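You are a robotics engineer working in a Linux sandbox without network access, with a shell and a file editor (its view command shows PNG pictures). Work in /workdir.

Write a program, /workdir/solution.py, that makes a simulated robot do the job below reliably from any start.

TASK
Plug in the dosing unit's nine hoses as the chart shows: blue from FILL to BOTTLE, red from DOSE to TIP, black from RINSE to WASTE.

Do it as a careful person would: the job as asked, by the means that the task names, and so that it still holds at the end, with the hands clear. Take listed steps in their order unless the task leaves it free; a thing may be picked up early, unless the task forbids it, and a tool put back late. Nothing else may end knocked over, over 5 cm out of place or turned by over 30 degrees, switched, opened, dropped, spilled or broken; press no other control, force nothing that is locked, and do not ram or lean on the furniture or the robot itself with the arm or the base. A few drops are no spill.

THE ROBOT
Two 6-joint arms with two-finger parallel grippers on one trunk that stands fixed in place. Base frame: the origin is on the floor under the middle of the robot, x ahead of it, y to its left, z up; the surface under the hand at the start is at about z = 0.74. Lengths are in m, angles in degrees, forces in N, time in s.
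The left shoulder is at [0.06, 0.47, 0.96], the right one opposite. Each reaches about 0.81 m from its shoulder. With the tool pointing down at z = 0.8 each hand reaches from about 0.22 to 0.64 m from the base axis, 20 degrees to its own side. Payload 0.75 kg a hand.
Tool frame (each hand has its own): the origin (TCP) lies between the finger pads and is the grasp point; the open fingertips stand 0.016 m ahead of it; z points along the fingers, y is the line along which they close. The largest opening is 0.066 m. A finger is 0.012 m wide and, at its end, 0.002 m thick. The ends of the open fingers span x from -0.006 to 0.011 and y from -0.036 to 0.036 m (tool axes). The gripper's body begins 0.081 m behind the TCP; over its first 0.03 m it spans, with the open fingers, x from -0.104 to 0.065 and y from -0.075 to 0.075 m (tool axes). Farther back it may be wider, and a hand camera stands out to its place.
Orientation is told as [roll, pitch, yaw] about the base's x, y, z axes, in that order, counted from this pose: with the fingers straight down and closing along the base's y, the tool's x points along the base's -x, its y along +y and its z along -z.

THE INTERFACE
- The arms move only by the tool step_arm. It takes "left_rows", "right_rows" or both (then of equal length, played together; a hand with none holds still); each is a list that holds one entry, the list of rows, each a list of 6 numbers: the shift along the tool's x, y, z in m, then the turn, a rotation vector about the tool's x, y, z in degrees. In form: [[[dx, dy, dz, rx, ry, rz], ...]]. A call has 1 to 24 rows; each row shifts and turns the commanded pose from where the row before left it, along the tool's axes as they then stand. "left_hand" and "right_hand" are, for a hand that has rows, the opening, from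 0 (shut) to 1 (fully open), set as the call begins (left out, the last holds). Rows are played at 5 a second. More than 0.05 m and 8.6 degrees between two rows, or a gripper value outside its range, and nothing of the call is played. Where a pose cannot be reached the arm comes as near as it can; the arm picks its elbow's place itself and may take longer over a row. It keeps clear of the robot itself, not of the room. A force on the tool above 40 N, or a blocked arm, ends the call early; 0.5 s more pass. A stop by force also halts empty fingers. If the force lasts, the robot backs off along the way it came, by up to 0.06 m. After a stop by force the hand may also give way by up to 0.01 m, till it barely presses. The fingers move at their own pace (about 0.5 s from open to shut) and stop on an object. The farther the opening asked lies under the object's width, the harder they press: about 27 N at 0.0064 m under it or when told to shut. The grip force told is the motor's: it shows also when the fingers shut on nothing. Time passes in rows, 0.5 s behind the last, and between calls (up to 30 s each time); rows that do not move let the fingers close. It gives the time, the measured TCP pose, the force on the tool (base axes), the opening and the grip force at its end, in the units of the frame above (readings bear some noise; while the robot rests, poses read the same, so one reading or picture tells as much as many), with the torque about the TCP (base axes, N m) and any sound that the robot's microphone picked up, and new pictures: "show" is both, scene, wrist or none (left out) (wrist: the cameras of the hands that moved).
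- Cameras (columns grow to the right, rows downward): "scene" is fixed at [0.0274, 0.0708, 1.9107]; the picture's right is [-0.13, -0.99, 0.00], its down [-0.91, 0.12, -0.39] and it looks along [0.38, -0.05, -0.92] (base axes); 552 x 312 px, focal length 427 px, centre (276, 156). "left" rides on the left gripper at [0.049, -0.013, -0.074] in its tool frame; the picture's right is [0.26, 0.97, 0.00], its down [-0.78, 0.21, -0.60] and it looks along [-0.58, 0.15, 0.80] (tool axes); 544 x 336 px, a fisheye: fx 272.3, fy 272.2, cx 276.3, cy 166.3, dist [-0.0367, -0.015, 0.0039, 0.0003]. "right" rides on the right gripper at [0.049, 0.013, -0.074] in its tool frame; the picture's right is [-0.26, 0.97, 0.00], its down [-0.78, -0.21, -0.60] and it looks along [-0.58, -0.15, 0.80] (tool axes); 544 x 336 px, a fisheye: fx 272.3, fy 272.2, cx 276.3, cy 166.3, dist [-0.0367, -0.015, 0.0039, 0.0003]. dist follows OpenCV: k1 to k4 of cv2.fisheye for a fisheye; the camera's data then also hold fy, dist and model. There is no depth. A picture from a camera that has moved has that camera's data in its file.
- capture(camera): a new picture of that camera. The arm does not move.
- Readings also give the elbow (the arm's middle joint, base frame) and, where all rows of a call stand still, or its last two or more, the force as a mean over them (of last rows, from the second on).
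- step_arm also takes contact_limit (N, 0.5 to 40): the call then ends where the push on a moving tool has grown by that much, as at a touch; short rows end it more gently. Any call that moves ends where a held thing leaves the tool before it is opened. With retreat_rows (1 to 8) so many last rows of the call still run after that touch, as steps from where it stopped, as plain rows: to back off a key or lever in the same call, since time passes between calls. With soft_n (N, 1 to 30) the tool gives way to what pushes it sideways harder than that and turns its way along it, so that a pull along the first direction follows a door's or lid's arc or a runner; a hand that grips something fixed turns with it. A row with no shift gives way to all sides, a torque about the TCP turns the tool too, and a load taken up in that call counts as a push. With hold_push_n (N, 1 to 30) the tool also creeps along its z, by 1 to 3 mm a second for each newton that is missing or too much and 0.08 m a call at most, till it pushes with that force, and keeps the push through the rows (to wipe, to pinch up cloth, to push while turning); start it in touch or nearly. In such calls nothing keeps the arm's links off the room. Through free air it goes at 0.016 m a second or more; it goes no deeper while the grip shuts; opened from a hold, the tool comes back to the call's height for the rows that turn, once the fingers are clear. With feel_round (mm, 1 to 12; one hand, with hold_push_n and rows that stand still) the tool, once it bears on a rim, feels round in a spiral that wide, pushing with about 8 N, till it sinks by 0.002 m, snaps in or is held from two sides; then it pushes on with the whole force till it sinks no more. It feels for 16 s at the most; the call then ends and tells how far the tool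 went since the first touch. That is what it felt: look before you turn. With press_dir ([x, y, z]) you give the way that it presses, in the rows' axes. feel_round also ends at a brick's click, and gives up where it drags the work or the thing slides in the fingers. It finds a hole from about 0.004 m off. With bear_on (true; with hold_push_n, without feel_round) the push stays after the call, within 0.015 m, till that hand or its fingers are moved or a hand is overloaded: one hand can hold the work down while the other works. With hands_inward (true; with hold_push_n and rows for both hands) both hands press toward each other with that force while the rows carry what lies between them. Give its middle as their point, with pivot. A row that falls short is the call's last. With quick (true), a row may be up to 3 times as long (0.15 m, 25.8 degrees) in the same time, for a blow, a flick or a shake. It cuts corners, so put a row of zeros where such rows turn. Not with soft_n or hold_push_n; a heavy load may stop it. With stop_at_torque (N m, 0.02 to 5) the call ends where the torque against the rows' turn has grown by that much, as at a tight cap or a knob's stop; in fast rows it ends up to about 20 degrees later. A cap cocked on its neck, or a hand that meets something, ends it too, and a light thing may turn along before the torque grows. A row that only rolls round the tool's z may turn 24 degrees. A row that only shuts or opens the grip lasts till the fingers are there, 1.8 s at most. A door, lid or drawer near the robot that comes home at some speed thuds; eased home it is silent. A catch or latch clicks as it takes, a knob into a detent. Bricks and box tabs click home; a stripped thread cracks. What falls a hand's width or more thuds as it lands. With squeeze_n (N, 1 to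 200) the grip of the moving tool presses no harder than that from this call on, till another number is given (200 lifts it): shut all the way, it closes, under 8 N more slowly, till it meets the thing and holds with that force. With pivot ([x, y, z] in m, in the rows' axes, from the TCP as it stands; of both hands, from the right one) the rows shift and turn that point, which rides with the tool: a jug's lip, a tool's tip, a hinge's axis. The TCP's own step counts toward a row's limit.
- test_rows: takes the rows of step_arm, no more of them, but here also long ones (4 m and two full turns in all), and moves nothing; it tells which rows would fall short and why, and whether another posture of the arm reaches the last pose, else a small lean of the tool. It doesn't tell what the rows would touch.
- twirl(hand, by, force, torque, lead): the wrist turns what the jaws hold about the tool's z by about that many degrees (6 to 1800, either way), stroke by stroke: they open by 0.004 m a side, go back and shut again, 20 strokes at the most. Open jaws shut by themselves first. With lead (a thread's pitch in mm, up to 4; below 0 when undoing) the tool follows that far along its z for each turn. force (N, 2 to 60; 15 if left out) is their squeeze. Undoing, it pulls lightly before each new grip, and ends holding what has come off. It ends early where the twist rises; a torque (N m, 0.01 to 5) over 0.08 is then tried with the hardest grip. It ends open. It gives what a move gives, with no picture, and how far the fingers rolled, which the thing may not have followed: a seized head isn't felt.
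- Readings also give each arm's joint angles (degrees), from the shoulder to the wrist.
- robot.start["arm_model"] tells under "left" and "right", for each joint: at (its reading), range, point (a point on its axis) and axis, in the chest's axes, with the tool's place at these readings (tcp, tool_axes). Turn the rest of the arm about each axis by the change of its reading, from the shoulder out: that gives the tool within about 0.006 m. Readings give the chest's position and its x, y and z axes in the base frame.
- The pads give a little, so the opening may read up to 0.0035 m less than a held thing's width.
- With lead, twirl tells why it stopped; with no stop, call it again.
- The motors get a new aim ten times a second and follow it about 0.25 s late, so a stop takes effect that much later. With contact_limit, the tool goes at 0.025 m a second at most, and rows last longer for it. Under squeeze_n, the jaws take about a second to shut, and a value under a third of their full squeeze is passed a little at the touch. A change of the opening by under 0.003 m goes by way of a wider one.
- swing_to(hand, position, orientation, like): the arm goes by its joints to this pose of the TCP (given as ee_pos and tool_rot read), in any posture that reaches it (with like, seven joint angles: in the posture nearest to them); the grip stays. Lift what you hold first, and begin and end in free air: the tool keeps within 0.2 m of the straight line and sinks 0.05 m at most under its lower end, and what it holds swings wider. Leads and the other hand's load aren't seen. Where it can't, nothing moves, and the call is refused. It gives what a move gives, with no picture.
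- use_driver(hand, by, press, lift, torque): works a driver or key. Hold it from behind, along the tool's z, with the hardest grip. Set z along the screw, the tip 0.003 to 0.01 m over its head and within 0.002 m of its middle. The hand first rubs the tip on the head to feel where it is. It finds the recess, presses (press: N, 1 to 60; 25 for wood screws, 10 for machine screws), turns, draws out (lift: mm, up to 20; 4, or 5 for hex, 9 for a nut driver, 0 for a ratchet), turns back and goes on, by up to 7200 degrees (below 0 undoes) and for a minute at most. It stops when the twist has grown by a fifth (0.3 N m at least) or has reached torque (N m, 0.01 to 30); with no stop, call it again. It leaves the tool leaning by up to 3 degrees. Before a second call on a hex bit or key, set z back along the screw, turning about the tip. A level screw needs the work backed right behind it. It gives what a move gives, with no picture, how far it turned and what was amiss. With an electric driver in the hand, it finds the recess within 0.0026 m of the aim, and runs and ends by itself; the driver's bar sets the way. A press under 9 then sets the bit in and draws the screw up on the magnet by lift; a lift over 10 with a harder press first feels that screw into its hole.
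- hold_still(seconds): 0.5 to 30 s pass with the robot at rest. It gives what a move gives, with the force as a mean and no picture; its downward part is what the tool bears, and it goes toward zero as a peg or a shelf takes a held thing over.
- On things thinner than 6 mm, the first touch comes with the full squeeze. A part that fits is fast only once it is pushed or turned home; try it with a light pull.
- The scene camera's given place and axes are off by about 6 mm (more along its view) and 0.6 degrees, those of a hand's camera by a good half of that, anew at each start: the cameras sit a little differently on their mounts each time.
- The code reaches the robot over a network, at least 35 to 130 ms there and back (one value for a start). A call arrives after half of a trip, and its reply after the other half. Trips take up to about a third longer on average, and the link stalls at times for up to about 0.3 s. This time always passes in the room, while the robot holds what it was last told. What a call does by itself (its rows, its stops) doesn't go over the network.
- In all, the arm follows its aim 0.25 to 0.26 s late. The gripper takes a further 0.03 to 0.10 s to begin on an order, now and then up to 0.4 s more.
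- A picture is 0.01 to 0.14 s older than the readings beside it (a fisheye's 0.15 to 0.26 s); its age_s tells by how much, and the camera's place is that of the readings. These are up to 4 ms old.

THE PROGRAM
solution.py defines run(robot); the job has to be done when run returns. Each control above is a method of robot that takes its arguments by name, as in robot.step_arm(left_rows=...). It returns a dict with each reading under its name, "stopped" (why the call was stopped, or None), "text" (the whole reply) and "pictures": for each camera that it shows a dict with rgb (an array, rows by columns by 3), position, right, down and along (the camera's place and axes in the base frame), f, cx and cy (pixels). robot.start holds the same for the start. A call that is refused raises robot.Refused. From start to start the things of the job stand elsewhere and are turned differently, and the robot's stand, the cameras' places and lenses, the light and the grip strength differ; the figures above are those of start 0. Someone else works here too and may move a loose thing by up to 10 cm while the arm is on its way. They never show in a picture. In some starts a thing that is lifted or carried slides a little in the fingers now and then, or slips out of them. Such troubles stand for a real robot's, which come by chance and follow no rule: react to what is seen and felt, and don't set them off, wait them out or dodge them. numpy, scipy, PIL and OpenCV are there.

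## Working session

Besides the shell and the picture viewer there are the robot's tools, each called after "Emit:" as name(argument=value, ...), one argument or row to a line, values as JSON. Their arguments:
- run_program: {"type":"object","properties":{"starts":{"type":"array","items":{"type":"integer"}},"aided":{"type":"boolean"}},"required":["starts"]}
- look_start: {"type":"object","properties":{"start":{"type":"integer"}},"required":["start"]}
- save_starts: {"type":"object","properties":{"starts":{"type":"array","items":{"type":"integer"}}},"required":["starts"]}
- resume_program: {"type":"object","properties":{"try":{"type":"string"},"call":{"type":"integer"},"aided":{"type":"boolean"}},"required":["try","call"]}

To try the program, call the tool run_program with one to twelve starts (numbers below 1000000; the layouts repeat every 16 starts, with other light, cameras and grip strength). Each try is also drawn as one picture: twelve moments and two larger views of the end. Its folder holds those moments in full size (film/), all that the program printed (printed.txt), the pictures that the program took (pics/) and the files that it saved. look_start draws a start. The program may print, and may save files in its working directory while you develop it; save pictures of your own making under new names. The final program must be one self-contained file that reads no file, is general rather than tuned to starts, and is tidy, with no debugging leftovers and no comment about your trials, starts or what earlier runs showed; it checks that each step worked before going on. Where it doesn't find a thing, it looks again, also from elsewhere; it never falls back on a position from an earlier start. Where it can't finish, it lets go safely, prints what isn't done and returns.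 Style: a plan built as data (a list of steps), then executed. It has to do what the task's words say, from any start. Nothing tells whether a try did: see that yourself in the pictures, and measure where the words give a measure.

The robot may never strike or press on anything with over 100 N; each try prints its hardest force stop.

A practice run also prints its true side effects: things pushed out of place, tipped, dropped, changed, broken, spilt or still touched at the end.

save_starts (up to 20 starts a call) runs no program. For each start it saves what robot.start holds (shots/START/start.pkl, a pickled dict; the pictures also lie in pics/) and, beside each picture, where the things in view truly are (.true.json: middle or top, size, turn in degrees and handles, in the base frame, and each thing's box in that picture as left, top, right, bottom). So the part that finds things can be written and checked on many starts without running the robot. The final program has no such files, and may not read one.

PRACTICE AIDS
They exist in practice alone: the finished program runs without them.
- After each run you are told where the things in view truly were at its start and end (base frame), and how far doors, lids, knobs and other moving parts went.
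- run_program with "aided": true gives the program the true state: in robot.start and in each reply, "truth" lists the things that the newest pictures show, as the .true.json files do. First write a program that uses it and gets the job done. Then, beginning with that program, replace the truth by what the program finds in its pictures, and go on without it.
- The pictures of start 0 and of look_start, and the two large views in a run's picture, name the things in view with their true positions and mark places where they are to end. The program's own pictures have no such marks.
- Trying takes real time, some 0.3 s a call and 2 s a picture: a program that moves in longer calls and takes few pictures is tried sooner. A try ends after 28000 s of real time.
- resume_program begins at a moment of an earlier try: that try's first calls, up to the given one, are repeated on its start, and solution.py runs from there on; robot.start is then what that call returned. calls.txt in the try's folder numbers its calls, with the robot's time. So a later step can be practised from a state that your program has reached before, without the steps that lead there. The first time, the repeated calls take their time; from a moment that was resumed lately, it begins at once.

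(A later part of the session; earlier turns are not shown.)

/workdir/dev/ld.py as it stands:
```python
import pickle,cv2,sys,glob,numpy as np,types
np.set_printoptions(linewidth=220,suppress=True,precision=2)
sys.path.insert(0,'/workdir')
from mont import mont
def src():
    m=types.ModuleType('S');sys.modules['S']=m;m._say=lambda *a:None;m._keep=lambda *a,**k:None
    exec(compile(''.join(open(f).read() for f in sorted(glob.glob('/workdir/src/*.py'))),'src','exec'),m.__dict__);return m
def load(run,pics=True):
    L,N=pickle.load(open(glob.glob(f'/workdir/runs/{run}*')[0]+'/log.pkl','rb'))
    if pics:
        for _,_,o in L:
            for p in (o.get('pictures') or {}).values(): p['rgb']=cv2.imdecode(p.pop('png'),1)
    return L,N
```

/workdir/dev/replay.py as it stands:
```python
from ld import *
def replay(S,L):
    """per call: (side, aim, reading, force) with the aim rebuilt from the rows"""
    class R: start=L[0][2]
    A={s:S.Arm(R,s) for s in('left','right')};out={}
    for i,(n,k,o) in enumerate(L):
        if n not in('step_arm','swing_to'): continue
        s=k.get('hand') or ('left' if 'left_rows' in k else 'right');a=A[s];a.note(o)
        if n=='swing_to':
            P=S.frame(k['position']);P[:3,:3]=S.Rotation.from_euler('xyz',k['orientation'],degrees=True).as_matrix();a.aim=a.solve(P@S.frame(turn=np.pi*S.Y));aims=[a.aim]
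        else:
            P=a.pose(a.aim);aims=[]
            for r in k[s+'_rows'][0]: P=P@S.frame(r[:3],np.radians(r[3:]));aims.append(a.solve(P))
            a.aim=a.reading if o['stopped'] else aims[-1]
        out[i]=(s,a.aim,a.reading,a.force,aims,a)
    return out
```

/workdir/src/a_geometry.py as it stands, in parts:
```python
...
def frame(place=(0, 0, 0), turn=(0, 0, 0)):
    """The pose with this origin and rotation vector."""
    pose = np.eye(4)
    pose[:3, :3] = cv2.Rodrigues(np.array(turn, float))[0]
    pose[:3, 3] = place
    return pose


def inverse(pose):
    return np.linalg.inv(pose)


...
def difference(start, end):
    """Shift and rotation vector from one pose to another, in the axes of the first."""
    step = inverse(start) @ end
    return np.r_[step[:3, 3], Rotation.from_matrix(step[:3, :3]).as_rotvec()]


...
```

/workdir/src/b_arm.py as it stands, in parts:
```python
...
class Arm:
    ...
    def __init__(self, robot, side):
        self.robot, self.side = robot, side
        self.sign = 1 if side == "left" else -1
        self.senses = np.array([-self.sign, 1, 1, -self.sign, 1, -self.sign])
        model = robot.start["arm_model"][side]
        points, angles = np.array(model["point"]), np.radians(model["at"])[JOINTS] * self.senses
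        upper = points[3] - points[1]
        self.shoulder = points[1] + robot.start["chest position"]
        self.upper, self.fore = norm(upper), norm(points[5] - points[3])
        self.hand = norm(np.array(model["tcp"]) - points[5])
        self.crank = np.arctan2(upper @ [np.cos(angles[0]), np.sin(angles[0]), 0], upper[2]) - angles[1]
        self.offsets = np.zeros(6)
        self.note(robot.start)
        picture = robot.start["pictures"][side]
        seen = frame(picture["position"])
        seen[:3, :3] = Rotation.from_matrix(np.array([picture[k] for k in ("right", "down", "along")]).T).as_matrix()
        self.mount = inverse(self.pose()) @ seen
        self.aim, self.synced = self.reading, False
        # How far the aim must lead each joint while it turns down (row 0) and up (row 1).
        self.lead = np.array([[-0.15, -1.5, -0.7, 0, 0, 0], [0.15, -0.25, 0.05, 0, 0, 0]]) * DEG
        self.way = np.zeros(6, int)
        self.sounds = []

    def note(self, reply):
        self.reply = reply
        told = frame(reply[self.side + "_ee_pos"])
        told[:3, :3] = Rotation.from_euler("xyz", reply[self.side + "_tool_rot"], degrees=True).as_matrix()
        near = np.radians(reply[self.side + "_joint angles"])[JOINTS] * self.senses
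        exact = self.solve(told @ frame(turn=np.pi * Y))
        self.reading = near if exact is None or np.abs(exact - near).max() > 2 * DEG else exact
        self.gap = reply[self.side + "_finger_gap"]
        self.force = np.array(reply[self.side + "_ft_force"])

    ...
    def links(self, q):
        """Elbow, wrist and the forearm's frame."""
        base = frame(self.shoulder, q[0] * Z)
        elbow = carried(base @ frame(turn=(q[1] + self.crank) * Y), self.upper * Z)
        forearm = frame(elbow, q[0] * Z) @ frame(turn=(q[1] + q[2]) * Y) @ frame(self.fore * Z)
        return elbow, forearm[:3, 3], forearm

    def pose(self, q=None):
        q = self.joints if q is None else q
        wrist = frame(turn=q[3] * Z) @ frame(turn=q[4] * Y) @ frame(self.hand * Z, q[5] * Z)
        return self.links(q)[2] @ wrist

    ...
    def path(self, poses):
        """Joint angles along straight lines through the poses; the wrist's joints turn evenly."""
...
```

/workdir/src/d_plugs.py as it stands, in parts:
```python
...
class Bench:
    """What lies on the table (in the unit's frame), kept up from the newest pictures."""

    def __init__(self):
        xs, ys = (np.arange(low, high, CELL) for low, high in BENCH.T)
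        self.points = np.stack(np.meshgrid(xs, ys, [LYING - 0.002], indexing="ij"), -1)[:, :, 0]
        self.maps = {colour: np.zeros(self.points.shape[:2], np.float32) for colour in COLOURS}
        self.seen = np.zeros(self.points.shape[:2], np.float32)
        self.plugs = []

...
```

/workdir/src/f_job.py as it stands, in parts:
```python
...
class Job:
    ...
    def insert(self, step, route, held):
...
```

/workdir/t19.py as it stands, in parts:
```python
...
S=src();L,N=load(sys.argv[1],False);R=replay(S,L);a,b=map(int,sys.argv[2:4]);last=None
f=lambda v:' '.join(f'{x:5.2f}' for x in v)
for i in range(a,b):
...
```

```bash
cd /workdir && cat > t20.py <<'E'
import sys;sys.path.insert(0,'dev')
from replay import *
S=src();L,N=load('011_start2',False);R=replay(S,L)
f=lambda v:' '.join(f'{x:5.2f}' for x in v)
E=[];M=[]
for i,(s,aim,q,F,aims,a) in R.items():
    o=L[i][2];j=np.radians(o[s+'_joint angles'])[S.JOINTS]*a.senses
    el=a.links(j)[0]-o[s+'_elbow'];P=a.pose(j)
    told=S.frame(o[s+'_ee_pos']);told[:3,:3]=S.Rotation.from_euler('xyz',o[s+'_tool_rot'],degrees=True).as_matrix();told=told@S.frame(turn=np.pi*S.Y)
    d=S.difference(P,told);E.append(np.r_[d[:3]*1000,d[3:]/S.DEG,el*1000])
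    p=(o.get('pictures') or {}).get(s)
    if p and s=='left':
        C=S.frame(p['position']);C[:3,:3]=S.Rotation.from_matrix(np.array([p[k] for k in('right','down','along')]).T).as_matrix()
        M.append((S.inverse(P)@C,S.inverse(told)@C))
    if 95<=i<=112: print(i,'aim',f(aim[:5]/S.DEG),'| joints',f(j[:5]/S.DEG),'| lag',f((aim-j)/S.DEG),o['time'])
print('joints vs told',np.mean(E,0),np.std(E,0))
for k in (0,1):
    D=np.array([S.difference(M[0][k],m[k]) for m in M])*([1000]*3+[57.3]*3);print('mount from',['joints','told'][k],D.std(0),M[0][k][:3,3]*1000)
print(p or L[52][2]['pictures']['left']['position'],L[52][2]['pictures']['left']['right'],L[52][2]['chest position'])
E
python3 t20.py
```

```text
95 aim -60.09 50.24 61.46  9.40 50.61 | joints -60.10 52.60 61.40  9.50 51.20 | lag  0.01 -2.36  0.06 -0.10 -0.59 -0.02 177.8
96 aim -57.88 54.34 55.27  4.75 54.86 | joints -57.90 54.40 56.60  4.80 54.40 | lag  0.02 -0.06 -1.33 -0.05  0.46  0.20 178.8
98 aim -57.63 54.57 54.73  4.95 55.39 | joints -57.80 54.60 56.20  4.70 54.80 | lag  0.17 -0.03 -1.47  0.25  0.59  0.11 179.7
99 aim -57.39 54.68 54.51  5.24 55.58 | joints -57.60 55.10 55.40  5.20 55.70 | lag  0.21 -0.42 -0.89  0.04 -0.12  0.08 180.5
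100 aim -57.14 54.96 53.86  5.09 55.66 | joints -57.40 55.20 55.10  5.00 55.80 | lag  0.26 -0.24 -1.24  0.09 -0.14  0.16 181.3
101 aim -57.18 54.90 53.86  5.11 55.53 | joints -57.40 55.40 54.70  4.90 55.80 | lag  0.22 -0.50 -0.84  0.21 -0.27  0.07 182.1
102 aim -57.17 54.67 54.20  5.19 55.36 | joints -57.40 55.40 54.70  5.00 55.80 | lag  0.23 -0.73 -0.50  0.19 -0.44  0.04 182.8
103 aim -57.15 54.36 54.67  5.25 55.05 | joints -57.40 55.40 54.70  5.00 55.80 | lag  0.25 -1.04 -0.03  0.25 -0.75 -0.04 183.6
104 aim -57.12 54.11 55.04  5.23 54.85 | joints -57.40 55.30 55.40  5.00 54.80 | lag  0.28 -1.19 -0.36  0.23  0.05 -0.07 184.4
105 aim -57.08 53.90 54.98  5.21 55.32 | joints -57.50 55.20 55.60  5.20 54.60 | lag  0.42 -1.30 -0.62  0.01  0.72  0.10 185.2
106 aim -57.03 53.78 54.77  5.09 55.89 | joints -57.30 55.10 55.60  4.90 55.20 | lag  0.27 -1.32 -0.83  0.19  0.69 -0.09 186.0
107 aim -56.95 54.11 53.62  5.06 56.56 | joints -57.30 55.10 55.10  4.80 56.20 | lag  0.35 -0.99 -1.48  0.26  0.36  0.03 186.8
108 aim -56.85 54.57 52.87  5.12 56.41 | joints -57.50 55.10 54.30  4.80 56.50 | lag  0.65 -0.53 -1.43  0.32 -0.09  0.17 187.6
109 aim -56.58 54.83 53.30  5.25 55.60 | joints -57.60 55.10 54.30  4.80 56.00 | lag  1.02 -0.27 -1.00  0.45 -0.40  0.07 188.4
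110 aim -56.21 54.85 54.24  5.40 54.85 | joints -57.60 55.10 54.90  4.80 54.90 | lag  1.39 -0.25 -0.66  0.60 -0.05 -0.02 189.2
111 aim -55.83 54.81 54.68  5.54 54.98 | joints -57.30 55.30 55.20  4.90 55.00 | lag  1.47 -0.49 -0.52  0.64 -0.02 -0.28 189.9
112 aim -55.70 54.93 54.14  5.51 55.55 | joints -57.30 55.30 55.20  4.90 55.10 | lag  1.60 -0.37 -1.06  0.61  0.45 -0.47 190.7
joints vs told [-0.06  0.01  0.05  0.   -0.05 -0.04  0.07  0.05  0.09] [0.28 0.3  0.32 0.05 0.04 0.06 0.34 0.34 0.32]
mount from joints [0.26 0.4  0.48 0.05 0.06 0.05] [ 48.85 -13.56 -74.56]
mount from told [0.18 0.29 0.33 0.04 0.04 0.05] [ 48.8  -13.25 -74.19]
[ 0.32 -0.04  0.84] [-0.26  0.94 -0.24] [0.0001, 0.0, 0.96]
```

```bash
cd /workdir && ls && ls src dev runs && wc -l src/* && cat dev/mk.sh && cat src/a_geometry.py src/b_arm.py
```

```text
__pycache__
dev
mont.py
pics
runs
sh.py
shots
shp.py
solution.py
src
start0
t0.py
t1.py
t10.py
t11.py
t12.py
t13.py
t14.py
t15.py
t16.py
t17.py
t18.py
t19.py
t2.py
t20.py
t3.py
t4.py
t5.py
t6.py
t7.py
t8.py
t9.py
v
dev:
base.py
e1.py
e2.py
e3.py
g1.py
harness.py
ld.py
mk.sh
plug0.py
replay.py
rings0.py
vis0.py
x2.py
x3.py

runs:
002_start11
003_start0
004_start0
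005_start0
005_start16
006_start0
007_start0
008_start0
009_start0
010_start2
010_start5
011_start2
011_start5

src:
a_geometry.py
b_arm.py
c_calibration.py
d_plugs.py
e_hand.py
f_job.py
  210 src/a_geometry.py
  202 src/b_arm.py
  179 src/c_calibration.py
  266 src/d_plugs.py
  136 src/e_hand.py
  441 src/f_job.py
 1434 total
#!/bin/bash
cd /workdir; cat src/*.py dev/harness.py > solution.py; echo "_STEPS = ${1:-99}" >> solution.py; python3 -m py_compile solution.py
"""Plugs the dosing unit's nine hoses in as its chart shows.

Both arms are first calibrated on the printed rings of the sockets. Then, module by module, each
hose goes into its lower socket and is laid out on the table, and its free plug is fetched from
there to the upper socket. Lengths are in m and angles in radians; a pose is a 4 x 4 matrix.
"""
from dataclasses import dataclass
from itertools import permutations, product

import cv2
import numpy as np
from scipy import ndimage
from scipy.optimize import least_squares
from scipy.spatial.transform import Rotation

DEG = np.pi / 180
X, Y, Z = np.eye(3)
TABLE = 0.74
COLOURS = ("blue", "red", "black")
MODULES = ("ACID", "ALKALI", "HARDNESS")

# The unit's frame: origin at the middle lower socket, x into the face, y to the left, z up.
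# Sockets 0 to 8 are the lower ones from left to right, 9 to 17 the upper ones.
SOCKETS = np.array([[0.055 * row, 0.116 * (1 - module) + 0.034 * (1 - column), 0.056 * row]
                    for row in (0, 1) for module in range(3) for column in range(3)])
SOCKET_HEIGHT = 0.034
RING = 0.008
CHART = np.array([[0.301 + 0.042 * row, 0.133 * (1 - module) + 0.042 * (1 - column), 0.143 + 0.086 * row]
                  for row in (0, 1) for module in range(3) for column in range(3)])
# Boxes as lowest and highest corner: housing, modules, cylinders, and the chart on its stand.
UNIT_BOXES = np.array([[[0.0, -0.179, -0.04], [0.24, 0.179, 0.027]],
                       [[0.055, -0.169, 0.0], [0.2, 0.169, 0.082]],
                       [[0.146, -0.135, 0.0], [0.185, 0.135, 0.152]],
                       [[0.243, -0.222, -0.04], [0.5, 0.222, 0.15]],
                       [[0.29, -0.222, 0.0], [0.5, 0.222, 0.4]]])
BENCH = np.array([[-0.232, -0.547], [0.32, 0.547]])
WALL = np.array([[[-1.0, -1.0, -1.0], [1.0, BENCH[0, 1], 1.0]]])
PEDESTAL = np.array([[[-0.3, -0.6, 0.0], [0.175, 0.6, 0.9]]])


class Trouble(Exception):
    """A step did not work out."""


# ---------------------------------------------------------------- geometry

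def frame(place=(0, 0, 0), turn=(0, 0, 0)):
    """The pose with this origin and rotation vector."""
    pose = np.eye(4)
    pose[:3, :3] = cv2.Rodrigues(np.array(turn, float))[0]
    pose[:3, 3] = place
    return pose


def inverse(pose):
    return np.linalg.inv(pose)


def carried(pose, points):
    return np.asarray(points) @ pose[:3, :3].T + pose[:3, 3]


def difference(start, end):
    """Shift and rotation vector from one pose to another, in the axes of the first."""
    step = inverse(start) @ end
    return np.r_[step[:3, 3], Rotation.from_matrix(step[:3, :3]).as_rotvec()]


def shifted(pose, shift):
    return frame(shift) @ pose


def heading(pose):
    return np.arctan2(pose[1, 0], pose[0, 0])


def wrapped(angle):
    return (angle + np.pi) % (2 * np.pi) - np.pi


def norm(vectors):
    return np.linalg.norm(vectors, axis=-1)


def direction(vectors):
    return vectors / (norm(vectors)[..., None] + 1e-12)


def tool_pose(place, yaw=0.0, tilt=0.0, roll=0.0):
    """Fingers down, then tilted forward, rolled about the forward line and turned about z."""
    return frame(place, yaw * Z) @ frame(turn=roll * X) @ frame(turn=(np.pi - tilt) * Y)


def box_distance(points, boxes):
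    """The distance of each point from the nearest box; negative inside one."""
    outside = np.maximum(boxes[:, 0] - points[..., None, :], points[..., None, :] - boxes[:, 1])
    return (norm(np.maximum(outside, 0)) + np.minimum(outside.max(-1), 0)).min(-1)


class Camera:
    """A fisheye picture with the pose that it was taken from."""

    def __init__(self, picture, pose):
        self.picture, self.pose = picture, pose
        self.eye = pose[:3, 3]
        self.focal = np.array([picture["f"], picture["fy"]])
        self.centre = np.array([picture["cx"], picture["cy"]])
        self.size = np.array(picture["rgb"].shape[1::-1])

    def at(self, pose):
        return Camera(self.picture, pose)

    def seen_from(self, pose):
        return self.at(inverse(pose) @ self.pose)

    def nudged(self, change):
        return self.at(self.pose @ frame(change[:3], change[3:]))

    def stretch(self, angle):
        square, k = angle * angle, self.picture["dist"]
        return 1 + square * (k[0] + square * (k[1] + square * (k[2] + square * k[3])))

    def project(self, points):
        local = (np.asarray(points) - self.eye) @ self.pose[:3, :3]
        radius = np.hypot(local[..., 0], local[..., 1]) + 1e-12
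        angle = np.minimum(np.arctan2(radius, local[..., 2]), 1.5)
        return local[..., :2] * (angle * self.stretch(angle) / radius)[..., None] * self.focal + self.centre

    def ray(self, pixels):
        flat = (np.asarray(pixels, float) - self.centre) / self.focal
        angle = radius = norm(flat)[..., None]
        for _ in range(6):
            angle = radius / self.stretch(angle)
        return np.concatenate([direction(flat) * np.sin(angle), np.cos(angle)], -1) @ self.pose[:3, :3].T

    def on_level(self, pixels, height):
        ray = self.ray(pixels)
        return self.eye + ray * ((height - self.eye[2]) / ray[..., 2])[..., None]

    def shows(self, pixels, margin=3):
        inside = ((pixels > margin) & (pixels < self.size - 1 - margin)).all(-1)
        return inside & (norm((pixels - self.centre) / self.focal) < 0.98)

    def edge_normals(self, points, tangents, outward):
        """Pixels of points on edges, and the edges' outward normals in the picture."""
        pixels = self.project(points)
        along = self.project(points + 1e-4 * direction(tangents)) - pixels
        normals = direction(along[..., ::-1] * [1, -1])
        side = ((self.project(points + 1e-3 * outward) - pixels) * normals).sum(-1)
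        return pixels, normals * np.sign(side)[..., None]

    def layer(self, name):
        """Log brightness, or how strongly each pixel shows a hose colour."""
        if name not in self.picture:
            rgb = self.picture["rgb"].astype(np.float32)
            if name in ("red", "blue"):
                own = 0 if name == "red" else 2
                self.picture[name] = (rgb[..., own] - (rgb[..., 1] + rgb[..., 2 - own]) / 2) / 100
            else:
                self.picture[name] = np.log(rgb.mean(2) + 10) * (-1 if name == "black" else 1)
        return self.picture[name]

    def slopes(self, name, blur):
        key = (name, blur)
        if key not in self.picture:
            self.picture[key] = np.dstack([ndimage.gaussian_filter(self.layer(name), blur, order=order)
                                           for order in ((0, 1), (1, 0))])
        return self.picture[key]

    def sample(self, name, points):
        return sample(self.layer(name), self.project(points))


def sample(image, pixels):
    pixels = np.asarray(pixels, np.float32)
    rows = pixels.reshape(-1, pixels.shape[-2], 2)
    values = cv2.remap(image, rows, None, cv2.INTER_LINEAR, borderMode=cv2.BORDER_REPLICATE)
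    return values.reshape(pixels.shape[:-1] + image.shape[2:])


def grid(middle, across, down, half_width, half_height, step):
    """A raster of points on a plane, to resample a picture on."""
    columns, rows = (np.arange(-round(half / step), round(half / step) + 1) * step
                     for half in (half_width, half_height))
    return middle + columns[None, :, None] * across + rows[:, None, None] * down


def peak(profiles):
    """Place (in samples from the middle) and height of each row's maximum; height 0 at its ends."""
    rows, count = np.arange(len(profiles)), profiles.shape[1]
    best = profiles.argmax(1)
    inner = best.clip(1, count - 2)
    before, here, after = (profiles[rows, inner + k] for k in (-1, 0, 1))
    fine = (0.5 * (before - after) / np.minimum(before - 2 * here + after, -1e-9)).clip(-1, 1)
    return inner + fine - (count - 1) / 2, np.where(best == inner, here, 0)


def fall_profiles(image, pixels, normals, reach):
    """How fast the image falls off along each normal, in half pixels up to reach either way."""
    offsets = np.arange(-reach - 3, reach + 3.01, 0.5)
    values = sample(image, pixels[:, None] + normals[:, None] * offsets[:, None])
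    return -2 * ndimage.gaussian_filter1d(values, 1.5, axis=1, order=1)[:, 6:-6]


def maxima(score, size, least):
    """Rows and columns of the local maxima above least, the highest first."""
    rows, columns = np.nonzero((score == ndimage.maximum_filter(score, size)) & (score > least))
    return sorted(zip(rows, columns), key=lambda at: -score[at])


# ---------------------------------------------------------------- the arms

JOINTS = [0, 1, 3, 4, 5, 6]
LIMITS = np.array([[-170, 170], [-98, 66], [16, 172], [-170, 170], [13, 120], [-171, 171]]) * DEG
FULL_GAP = 0.066
ROW_SHIFT, ROW_TURN, CALL_ROWS = 0.034, 7 * DEG, 24
# Averaging a path over one swing of a hanging hose (in rows) leaves the hose at rest.
SMOOTHING = np.array([0.8, 1, 1, 1, 0.8]) / 4.6


class Arm:
    """One arm. Its joint angles are the true ones: the readings plus the calibrated offsets."""

    def __init__(self, robot, side):
        self.robot, self.side = robot, side
        self.sign = 1 if side == "left" else -1
        self.senses = np.array([-self.sign, 1, 1, -self.sign, 1, -self.sign])
        model = robot.start["arm_model"][side]
        points, angles = np.array(model["point"]), np.radians(model["at"])[JOINTS] * self.senses
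        upper = points[3] - points[1]
        self.shoulder = points[1] + robot.start["chest position"]
        self.upper, self.fore = norm(upper), norm(points[5] - points[3])
        self.hand = norm(np.array(model["tcp"]) - points[5])
        self.crank = np.arctan2(upper @ [np.cos(angles[0]), np.sin(angles[0]), 0], upper[2]) - angles[1]
        self.offsets = np.zeros(6)
        self.note(robot.start)
        picture = robot.start["pictures"][side]
        seen = frame(picture["position"])
        seen[:3, :3] = Rotation.from_matrix(np.array([picture[k] for k in ("right", "down", "along")]).T).as_matrix()
        self.mount = inverse(self.pose()) @ seen
        self.aim, self.synced = self.reading, False
        # How far the aim must lead each joint while it turns down (row 0) and up (row 1).
        self.lead = np.array([[-0.15, -1.5, -0.7, 0, 0, 0], [0.15, -0.25, 0.05, 0, 0, 0]]) * DEG
        self.way = np.zeros(6, int)
        self.sounds = []

    def note(self, reply):
        self.reply = reply
        told = frame(reply[self.side + "_ee_pos"])
        told[:3, :3] = Rotation.from_euler("xyz", reply[self.side + "_tool_rot"], degrees=True).as_matrix()
        near = np.radians(reply[self.side + "_joint angles"])[JOINTS] * self.senses
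        exact = self.solve(told @ frame(turn=np.pi * Y))
        self.reading = near if exact is None or np.abs(exact - near).max() > 2 * DEG else exact
        self.gap = reply[self.side + "_finger_gap"]
        self.force = np.array(reply[self.side + "_ft_force"])

    @property
    def joints(self):
        return self.reading + self.offsets

    def links(self, q):
        """Elbow, wrist and the forearm's frame."""
        base = frame(self.shoulder, q[0] * Z)
        elbow = carried(base @ frame(turn=(q[1] + self.crank) * Y), self.upper * Z)
        forearm = frame(elbow, q[0] * Z) @ frame(turn=(q[1] + q[2]) * Y) @ frame(self.fore * Z)
        return elbow, forearm[:3, 3], forearm

    def pose(self, q=None):
        q = self.joints if q is None else q
        wrist = frame(turn=q[3] * Z) @ frame(turn=q[4] * Y) @ frame(self.hand * Z, q[5] * Z)
        return self.links(q)[2] @ wrist

    def jacobian(self, q):
        """How the grasp point moves with each joint."""
        place = self.pose(q)[:3, 3]
        return np.array([self.pose(q + 1e-6 * unit)[:3, 3] - place for unit in np.eye(6)]).T / 1e-6

    def solve(self, pose):
        """The joint angles for a pose, elbow up and wrist bent down; None if it is too far."""
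        reach = carried(pose, -self.hand * Z) - self.shoulder
        cosine = (reach @ reach - self.upper ** 2 - self.fore ** 2) / (2 * self.upper * self.fore)
        if abs(cosine) > 1:
            return None
        bend = np.arccos(cosine)
        inner = np.arctan2(self.fore * np.sin(bend), self.upper + self.fore * cosine)
        lift = np.arctan2(np.hypot(*reach[:2]), reach[2]) - inner - self.crank
        q = np.array([np.arctan2(reach[1], reach[0]), lift, bend + self.crank, 0, 0, 0])
        rest = self.links(q)[2][:3, :3].T @ pose[:3, :3]
        q[3:] = (np.arctan2(rest[1, 2], rest[0, 2]), np.arccos(rest[2, 2].clip(-1, 1)),
                 np.arctan2(rest[2, 1], -rest[2, 0]))
        return q

    def margin(self, pose):
        """How far the joints stay from their limits in a pose; negative if it can't be taken."""
        q = self.solve(pose)
        if q is None:
            return -np.pi
        spare = np.minimum(q - self.offsets - LIMITS[:, 0], LIMITS[:, 1] - q + self.offsets)
        return min(spare.min(), (q[2] - self.crank - 14 * DEG) / 2)

    def reaches(self, pose):
        return self.margin(pose) >= 0

    def path(self, poses):
        """Joint angles along straight lines through the poses; the wrist's joints turn evenly."""
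        path = [self.joints]
        for pose in poses:
            start, end = path[-1], self.solve(pose)
            if self.margin(pose) < -4 * DEG:
                raise Trouble("a pose is out of reach")
            first, last = self.pose(start)[:3, 3], pose[:3, 3]
            count = int(max(norm(last - first) / 0.012, np.abs(end - start).max() / (4 * DEG))) + 1
            for share in np.arange(1, count) / count:
                q = start + share * (end - start)
                slope = self.jacobian(q)[:, :3]
                for _ in range(3):
                    miss = first + share * (last - first) - self.pose(q)[:3, 3]
                    q[:3] += np.linalg.solve(slope.T @ slope + 2e-4 * np.eye(3), slope.T @ miss)
                    q[2] = max(q[2], self.crank + 10 * DEG)
                path.append(q)
            path.append(end)

    def move(self, *poses, pace=1.0, gap=None, look=False):
        """Goes through the poses in free air; gives a picture from the end if asked."""
        path = self.path(poses)
        places = [self.pose(q) for q in path]
        steps = np.array([difference(a, b) for a, b in zip(places, places[1:])])
        cost = np.max([norm(steps[:, :3]) / (ROW_SHIFT * pace), norm(steps[:, 3:]) / ROW_TURN,
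                       np.abs(np.diff(path, axis=0)).max(1) / (10 * DEG)], 0)
        clock = np.r_[0, np.cumsum(cost + 1e-9)]
        calls = int(clock[-1] / (CALL_ROWS - len(SMOOTHING) - 1)) + 1
        for call in range(calls):
            times = clock[-1] / calls * (call + np.linspace(0, 1, int(clock[-1] / calls) + 2))
            if len(times) > 3:
                times = np.convolve(np.pad(times, len(SMOOTHING) - 1, "edge"), SMOOTHING, "valid")
            rows = np.array([np.interp(times[1:], clock, column) for column in path.T]).T
            self.follow(rows, gap, look and call == calls - 1)
        return self.camera() if look else None

    def follow(self, rows, gap, look):
        """Plays joint angles, leading each joint by what its friction needs, and learns that lead."""
        lead, way, last = self.aim - self.reading, self.way.copy(), self.joints
        aims, columns = [], np.arange(6)
        driven = np.zeros(6, bool)
        for q in rows:
            wanted = (q > last).astype(int)
            turning = np.abs(q - last) > np.where(wanted == way, 0.01, 0.12) * DEG
            way, last = np.where(turning, wanted, way), np.where(turning, q, last)
            driven |= turning
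            lead = np.where(turning, self.lead[way, columns], lead)
            aims.append(last - self.offsets + lead)
        self.play(aims + aims[-1:] * (look and len(aims) > 2), gap, look)
        _keep('lead', side=self.side, q=self.joints, lag=self.aim - self.reading, way=way, driven=driven, miss=rows[-1] - self.joints)
        change = np.where(driven, self.aim - self.reading - self.lead[way, columns], 0)
        self.lead[way, columns] += change
        self.lead[1 - way, columns] += change * np.where(columns > 2, 1, 0.5 * (way == self.way))
        self.lead[1 - way, columns] += np.maximum(self.lead[0] - self.lead[1], 0) * (1 - 2 * way)
        self.way = way

    def play(self, aims, gap=None, look=False):
        """Sends aims (joint angles as they are read) as rows."""
        rows, last = [], self.pose(self.aim)
        for aim in aims:
            pose = self.pose(aim)
            step = difference(last, pose)
            count = int(max(norm(step[:3]) / 0.049, norm(step[3:]) / (8.5 * DEG))) + 1
            for left in range(count, 0, -1):
                step = difference(last, pose) / left
                rows.append([*map(float, step[:3]), *map(float, step[3:] / DEG)])
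                last = last @ frame(step[:3], step[3:])
        self.aim = aims[-1]
        for first in range(0, len(rows), CALL_ROWS):
            order = {self.side + "_rows": [rows[first:first + CALL_ROWS]]}
            if gap is not None:
                order[self.side + "_hand"] = gap / FULL_GAP
            if look and first + CALL_ROWS >= len(rows):
                order["show"] = "wrist"
            self.call(self.robot.step_arm, **order)

    def call(self, control, **order):
        try:
            self.note(control(**order))
        except self.robot.Refused as refusal:
            self.aim, self.synced = self.reading, False
            raise Trouble(f"the {self.side} arm refused: {refusal}") from refusal
        self.sounds += [line for line in self.reply["text"].splitlines() if line.startswith("heard")]
        if self.reply["stopped"] or "out of reach" in self.reply["text"]:
            self.aim, self.synced = self.reading, False
            raise Trouble(f"the {self.side} arm stopped: {self.reply['stopped'] or 'out of reach'}")

    def swing(self, pose):
        """Goes to a pose in free air by the joints, which also makes the aim known exactly."""
        aim = self.solve(pose) - self.offsets
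        told = self.pose(aim)
        angles = Rotation.from_matrix((told @ frame(turn=np.pi * Y))[:3, :3]).as_euler("xyz", degrees=True)
        self.call(self.robot.swing_to, hand=self.side, position=told[:3, 3].tolist(),
                  orientation=angles.tolist(), like=np.insert(aim * self.senses / DEG, 2, 0).tolist())
        self.aim, self.synced = aim, True

    def grip(self, gap, look=False):
        self.play([self.aim] * 3, gap, look)
        return self.camera() if look else None

    def camera(self):
        """The hand camera's picture at the present pose, in the base frame."""
        pictures = self.reply.get("pictures") or {}
        if self.side not in pictures:
            pictures = self.robot.capture(camera=self.side)["pictures"]
        return Camera(dict(pictures[self.side]), self.pose() @ self.mount)
```

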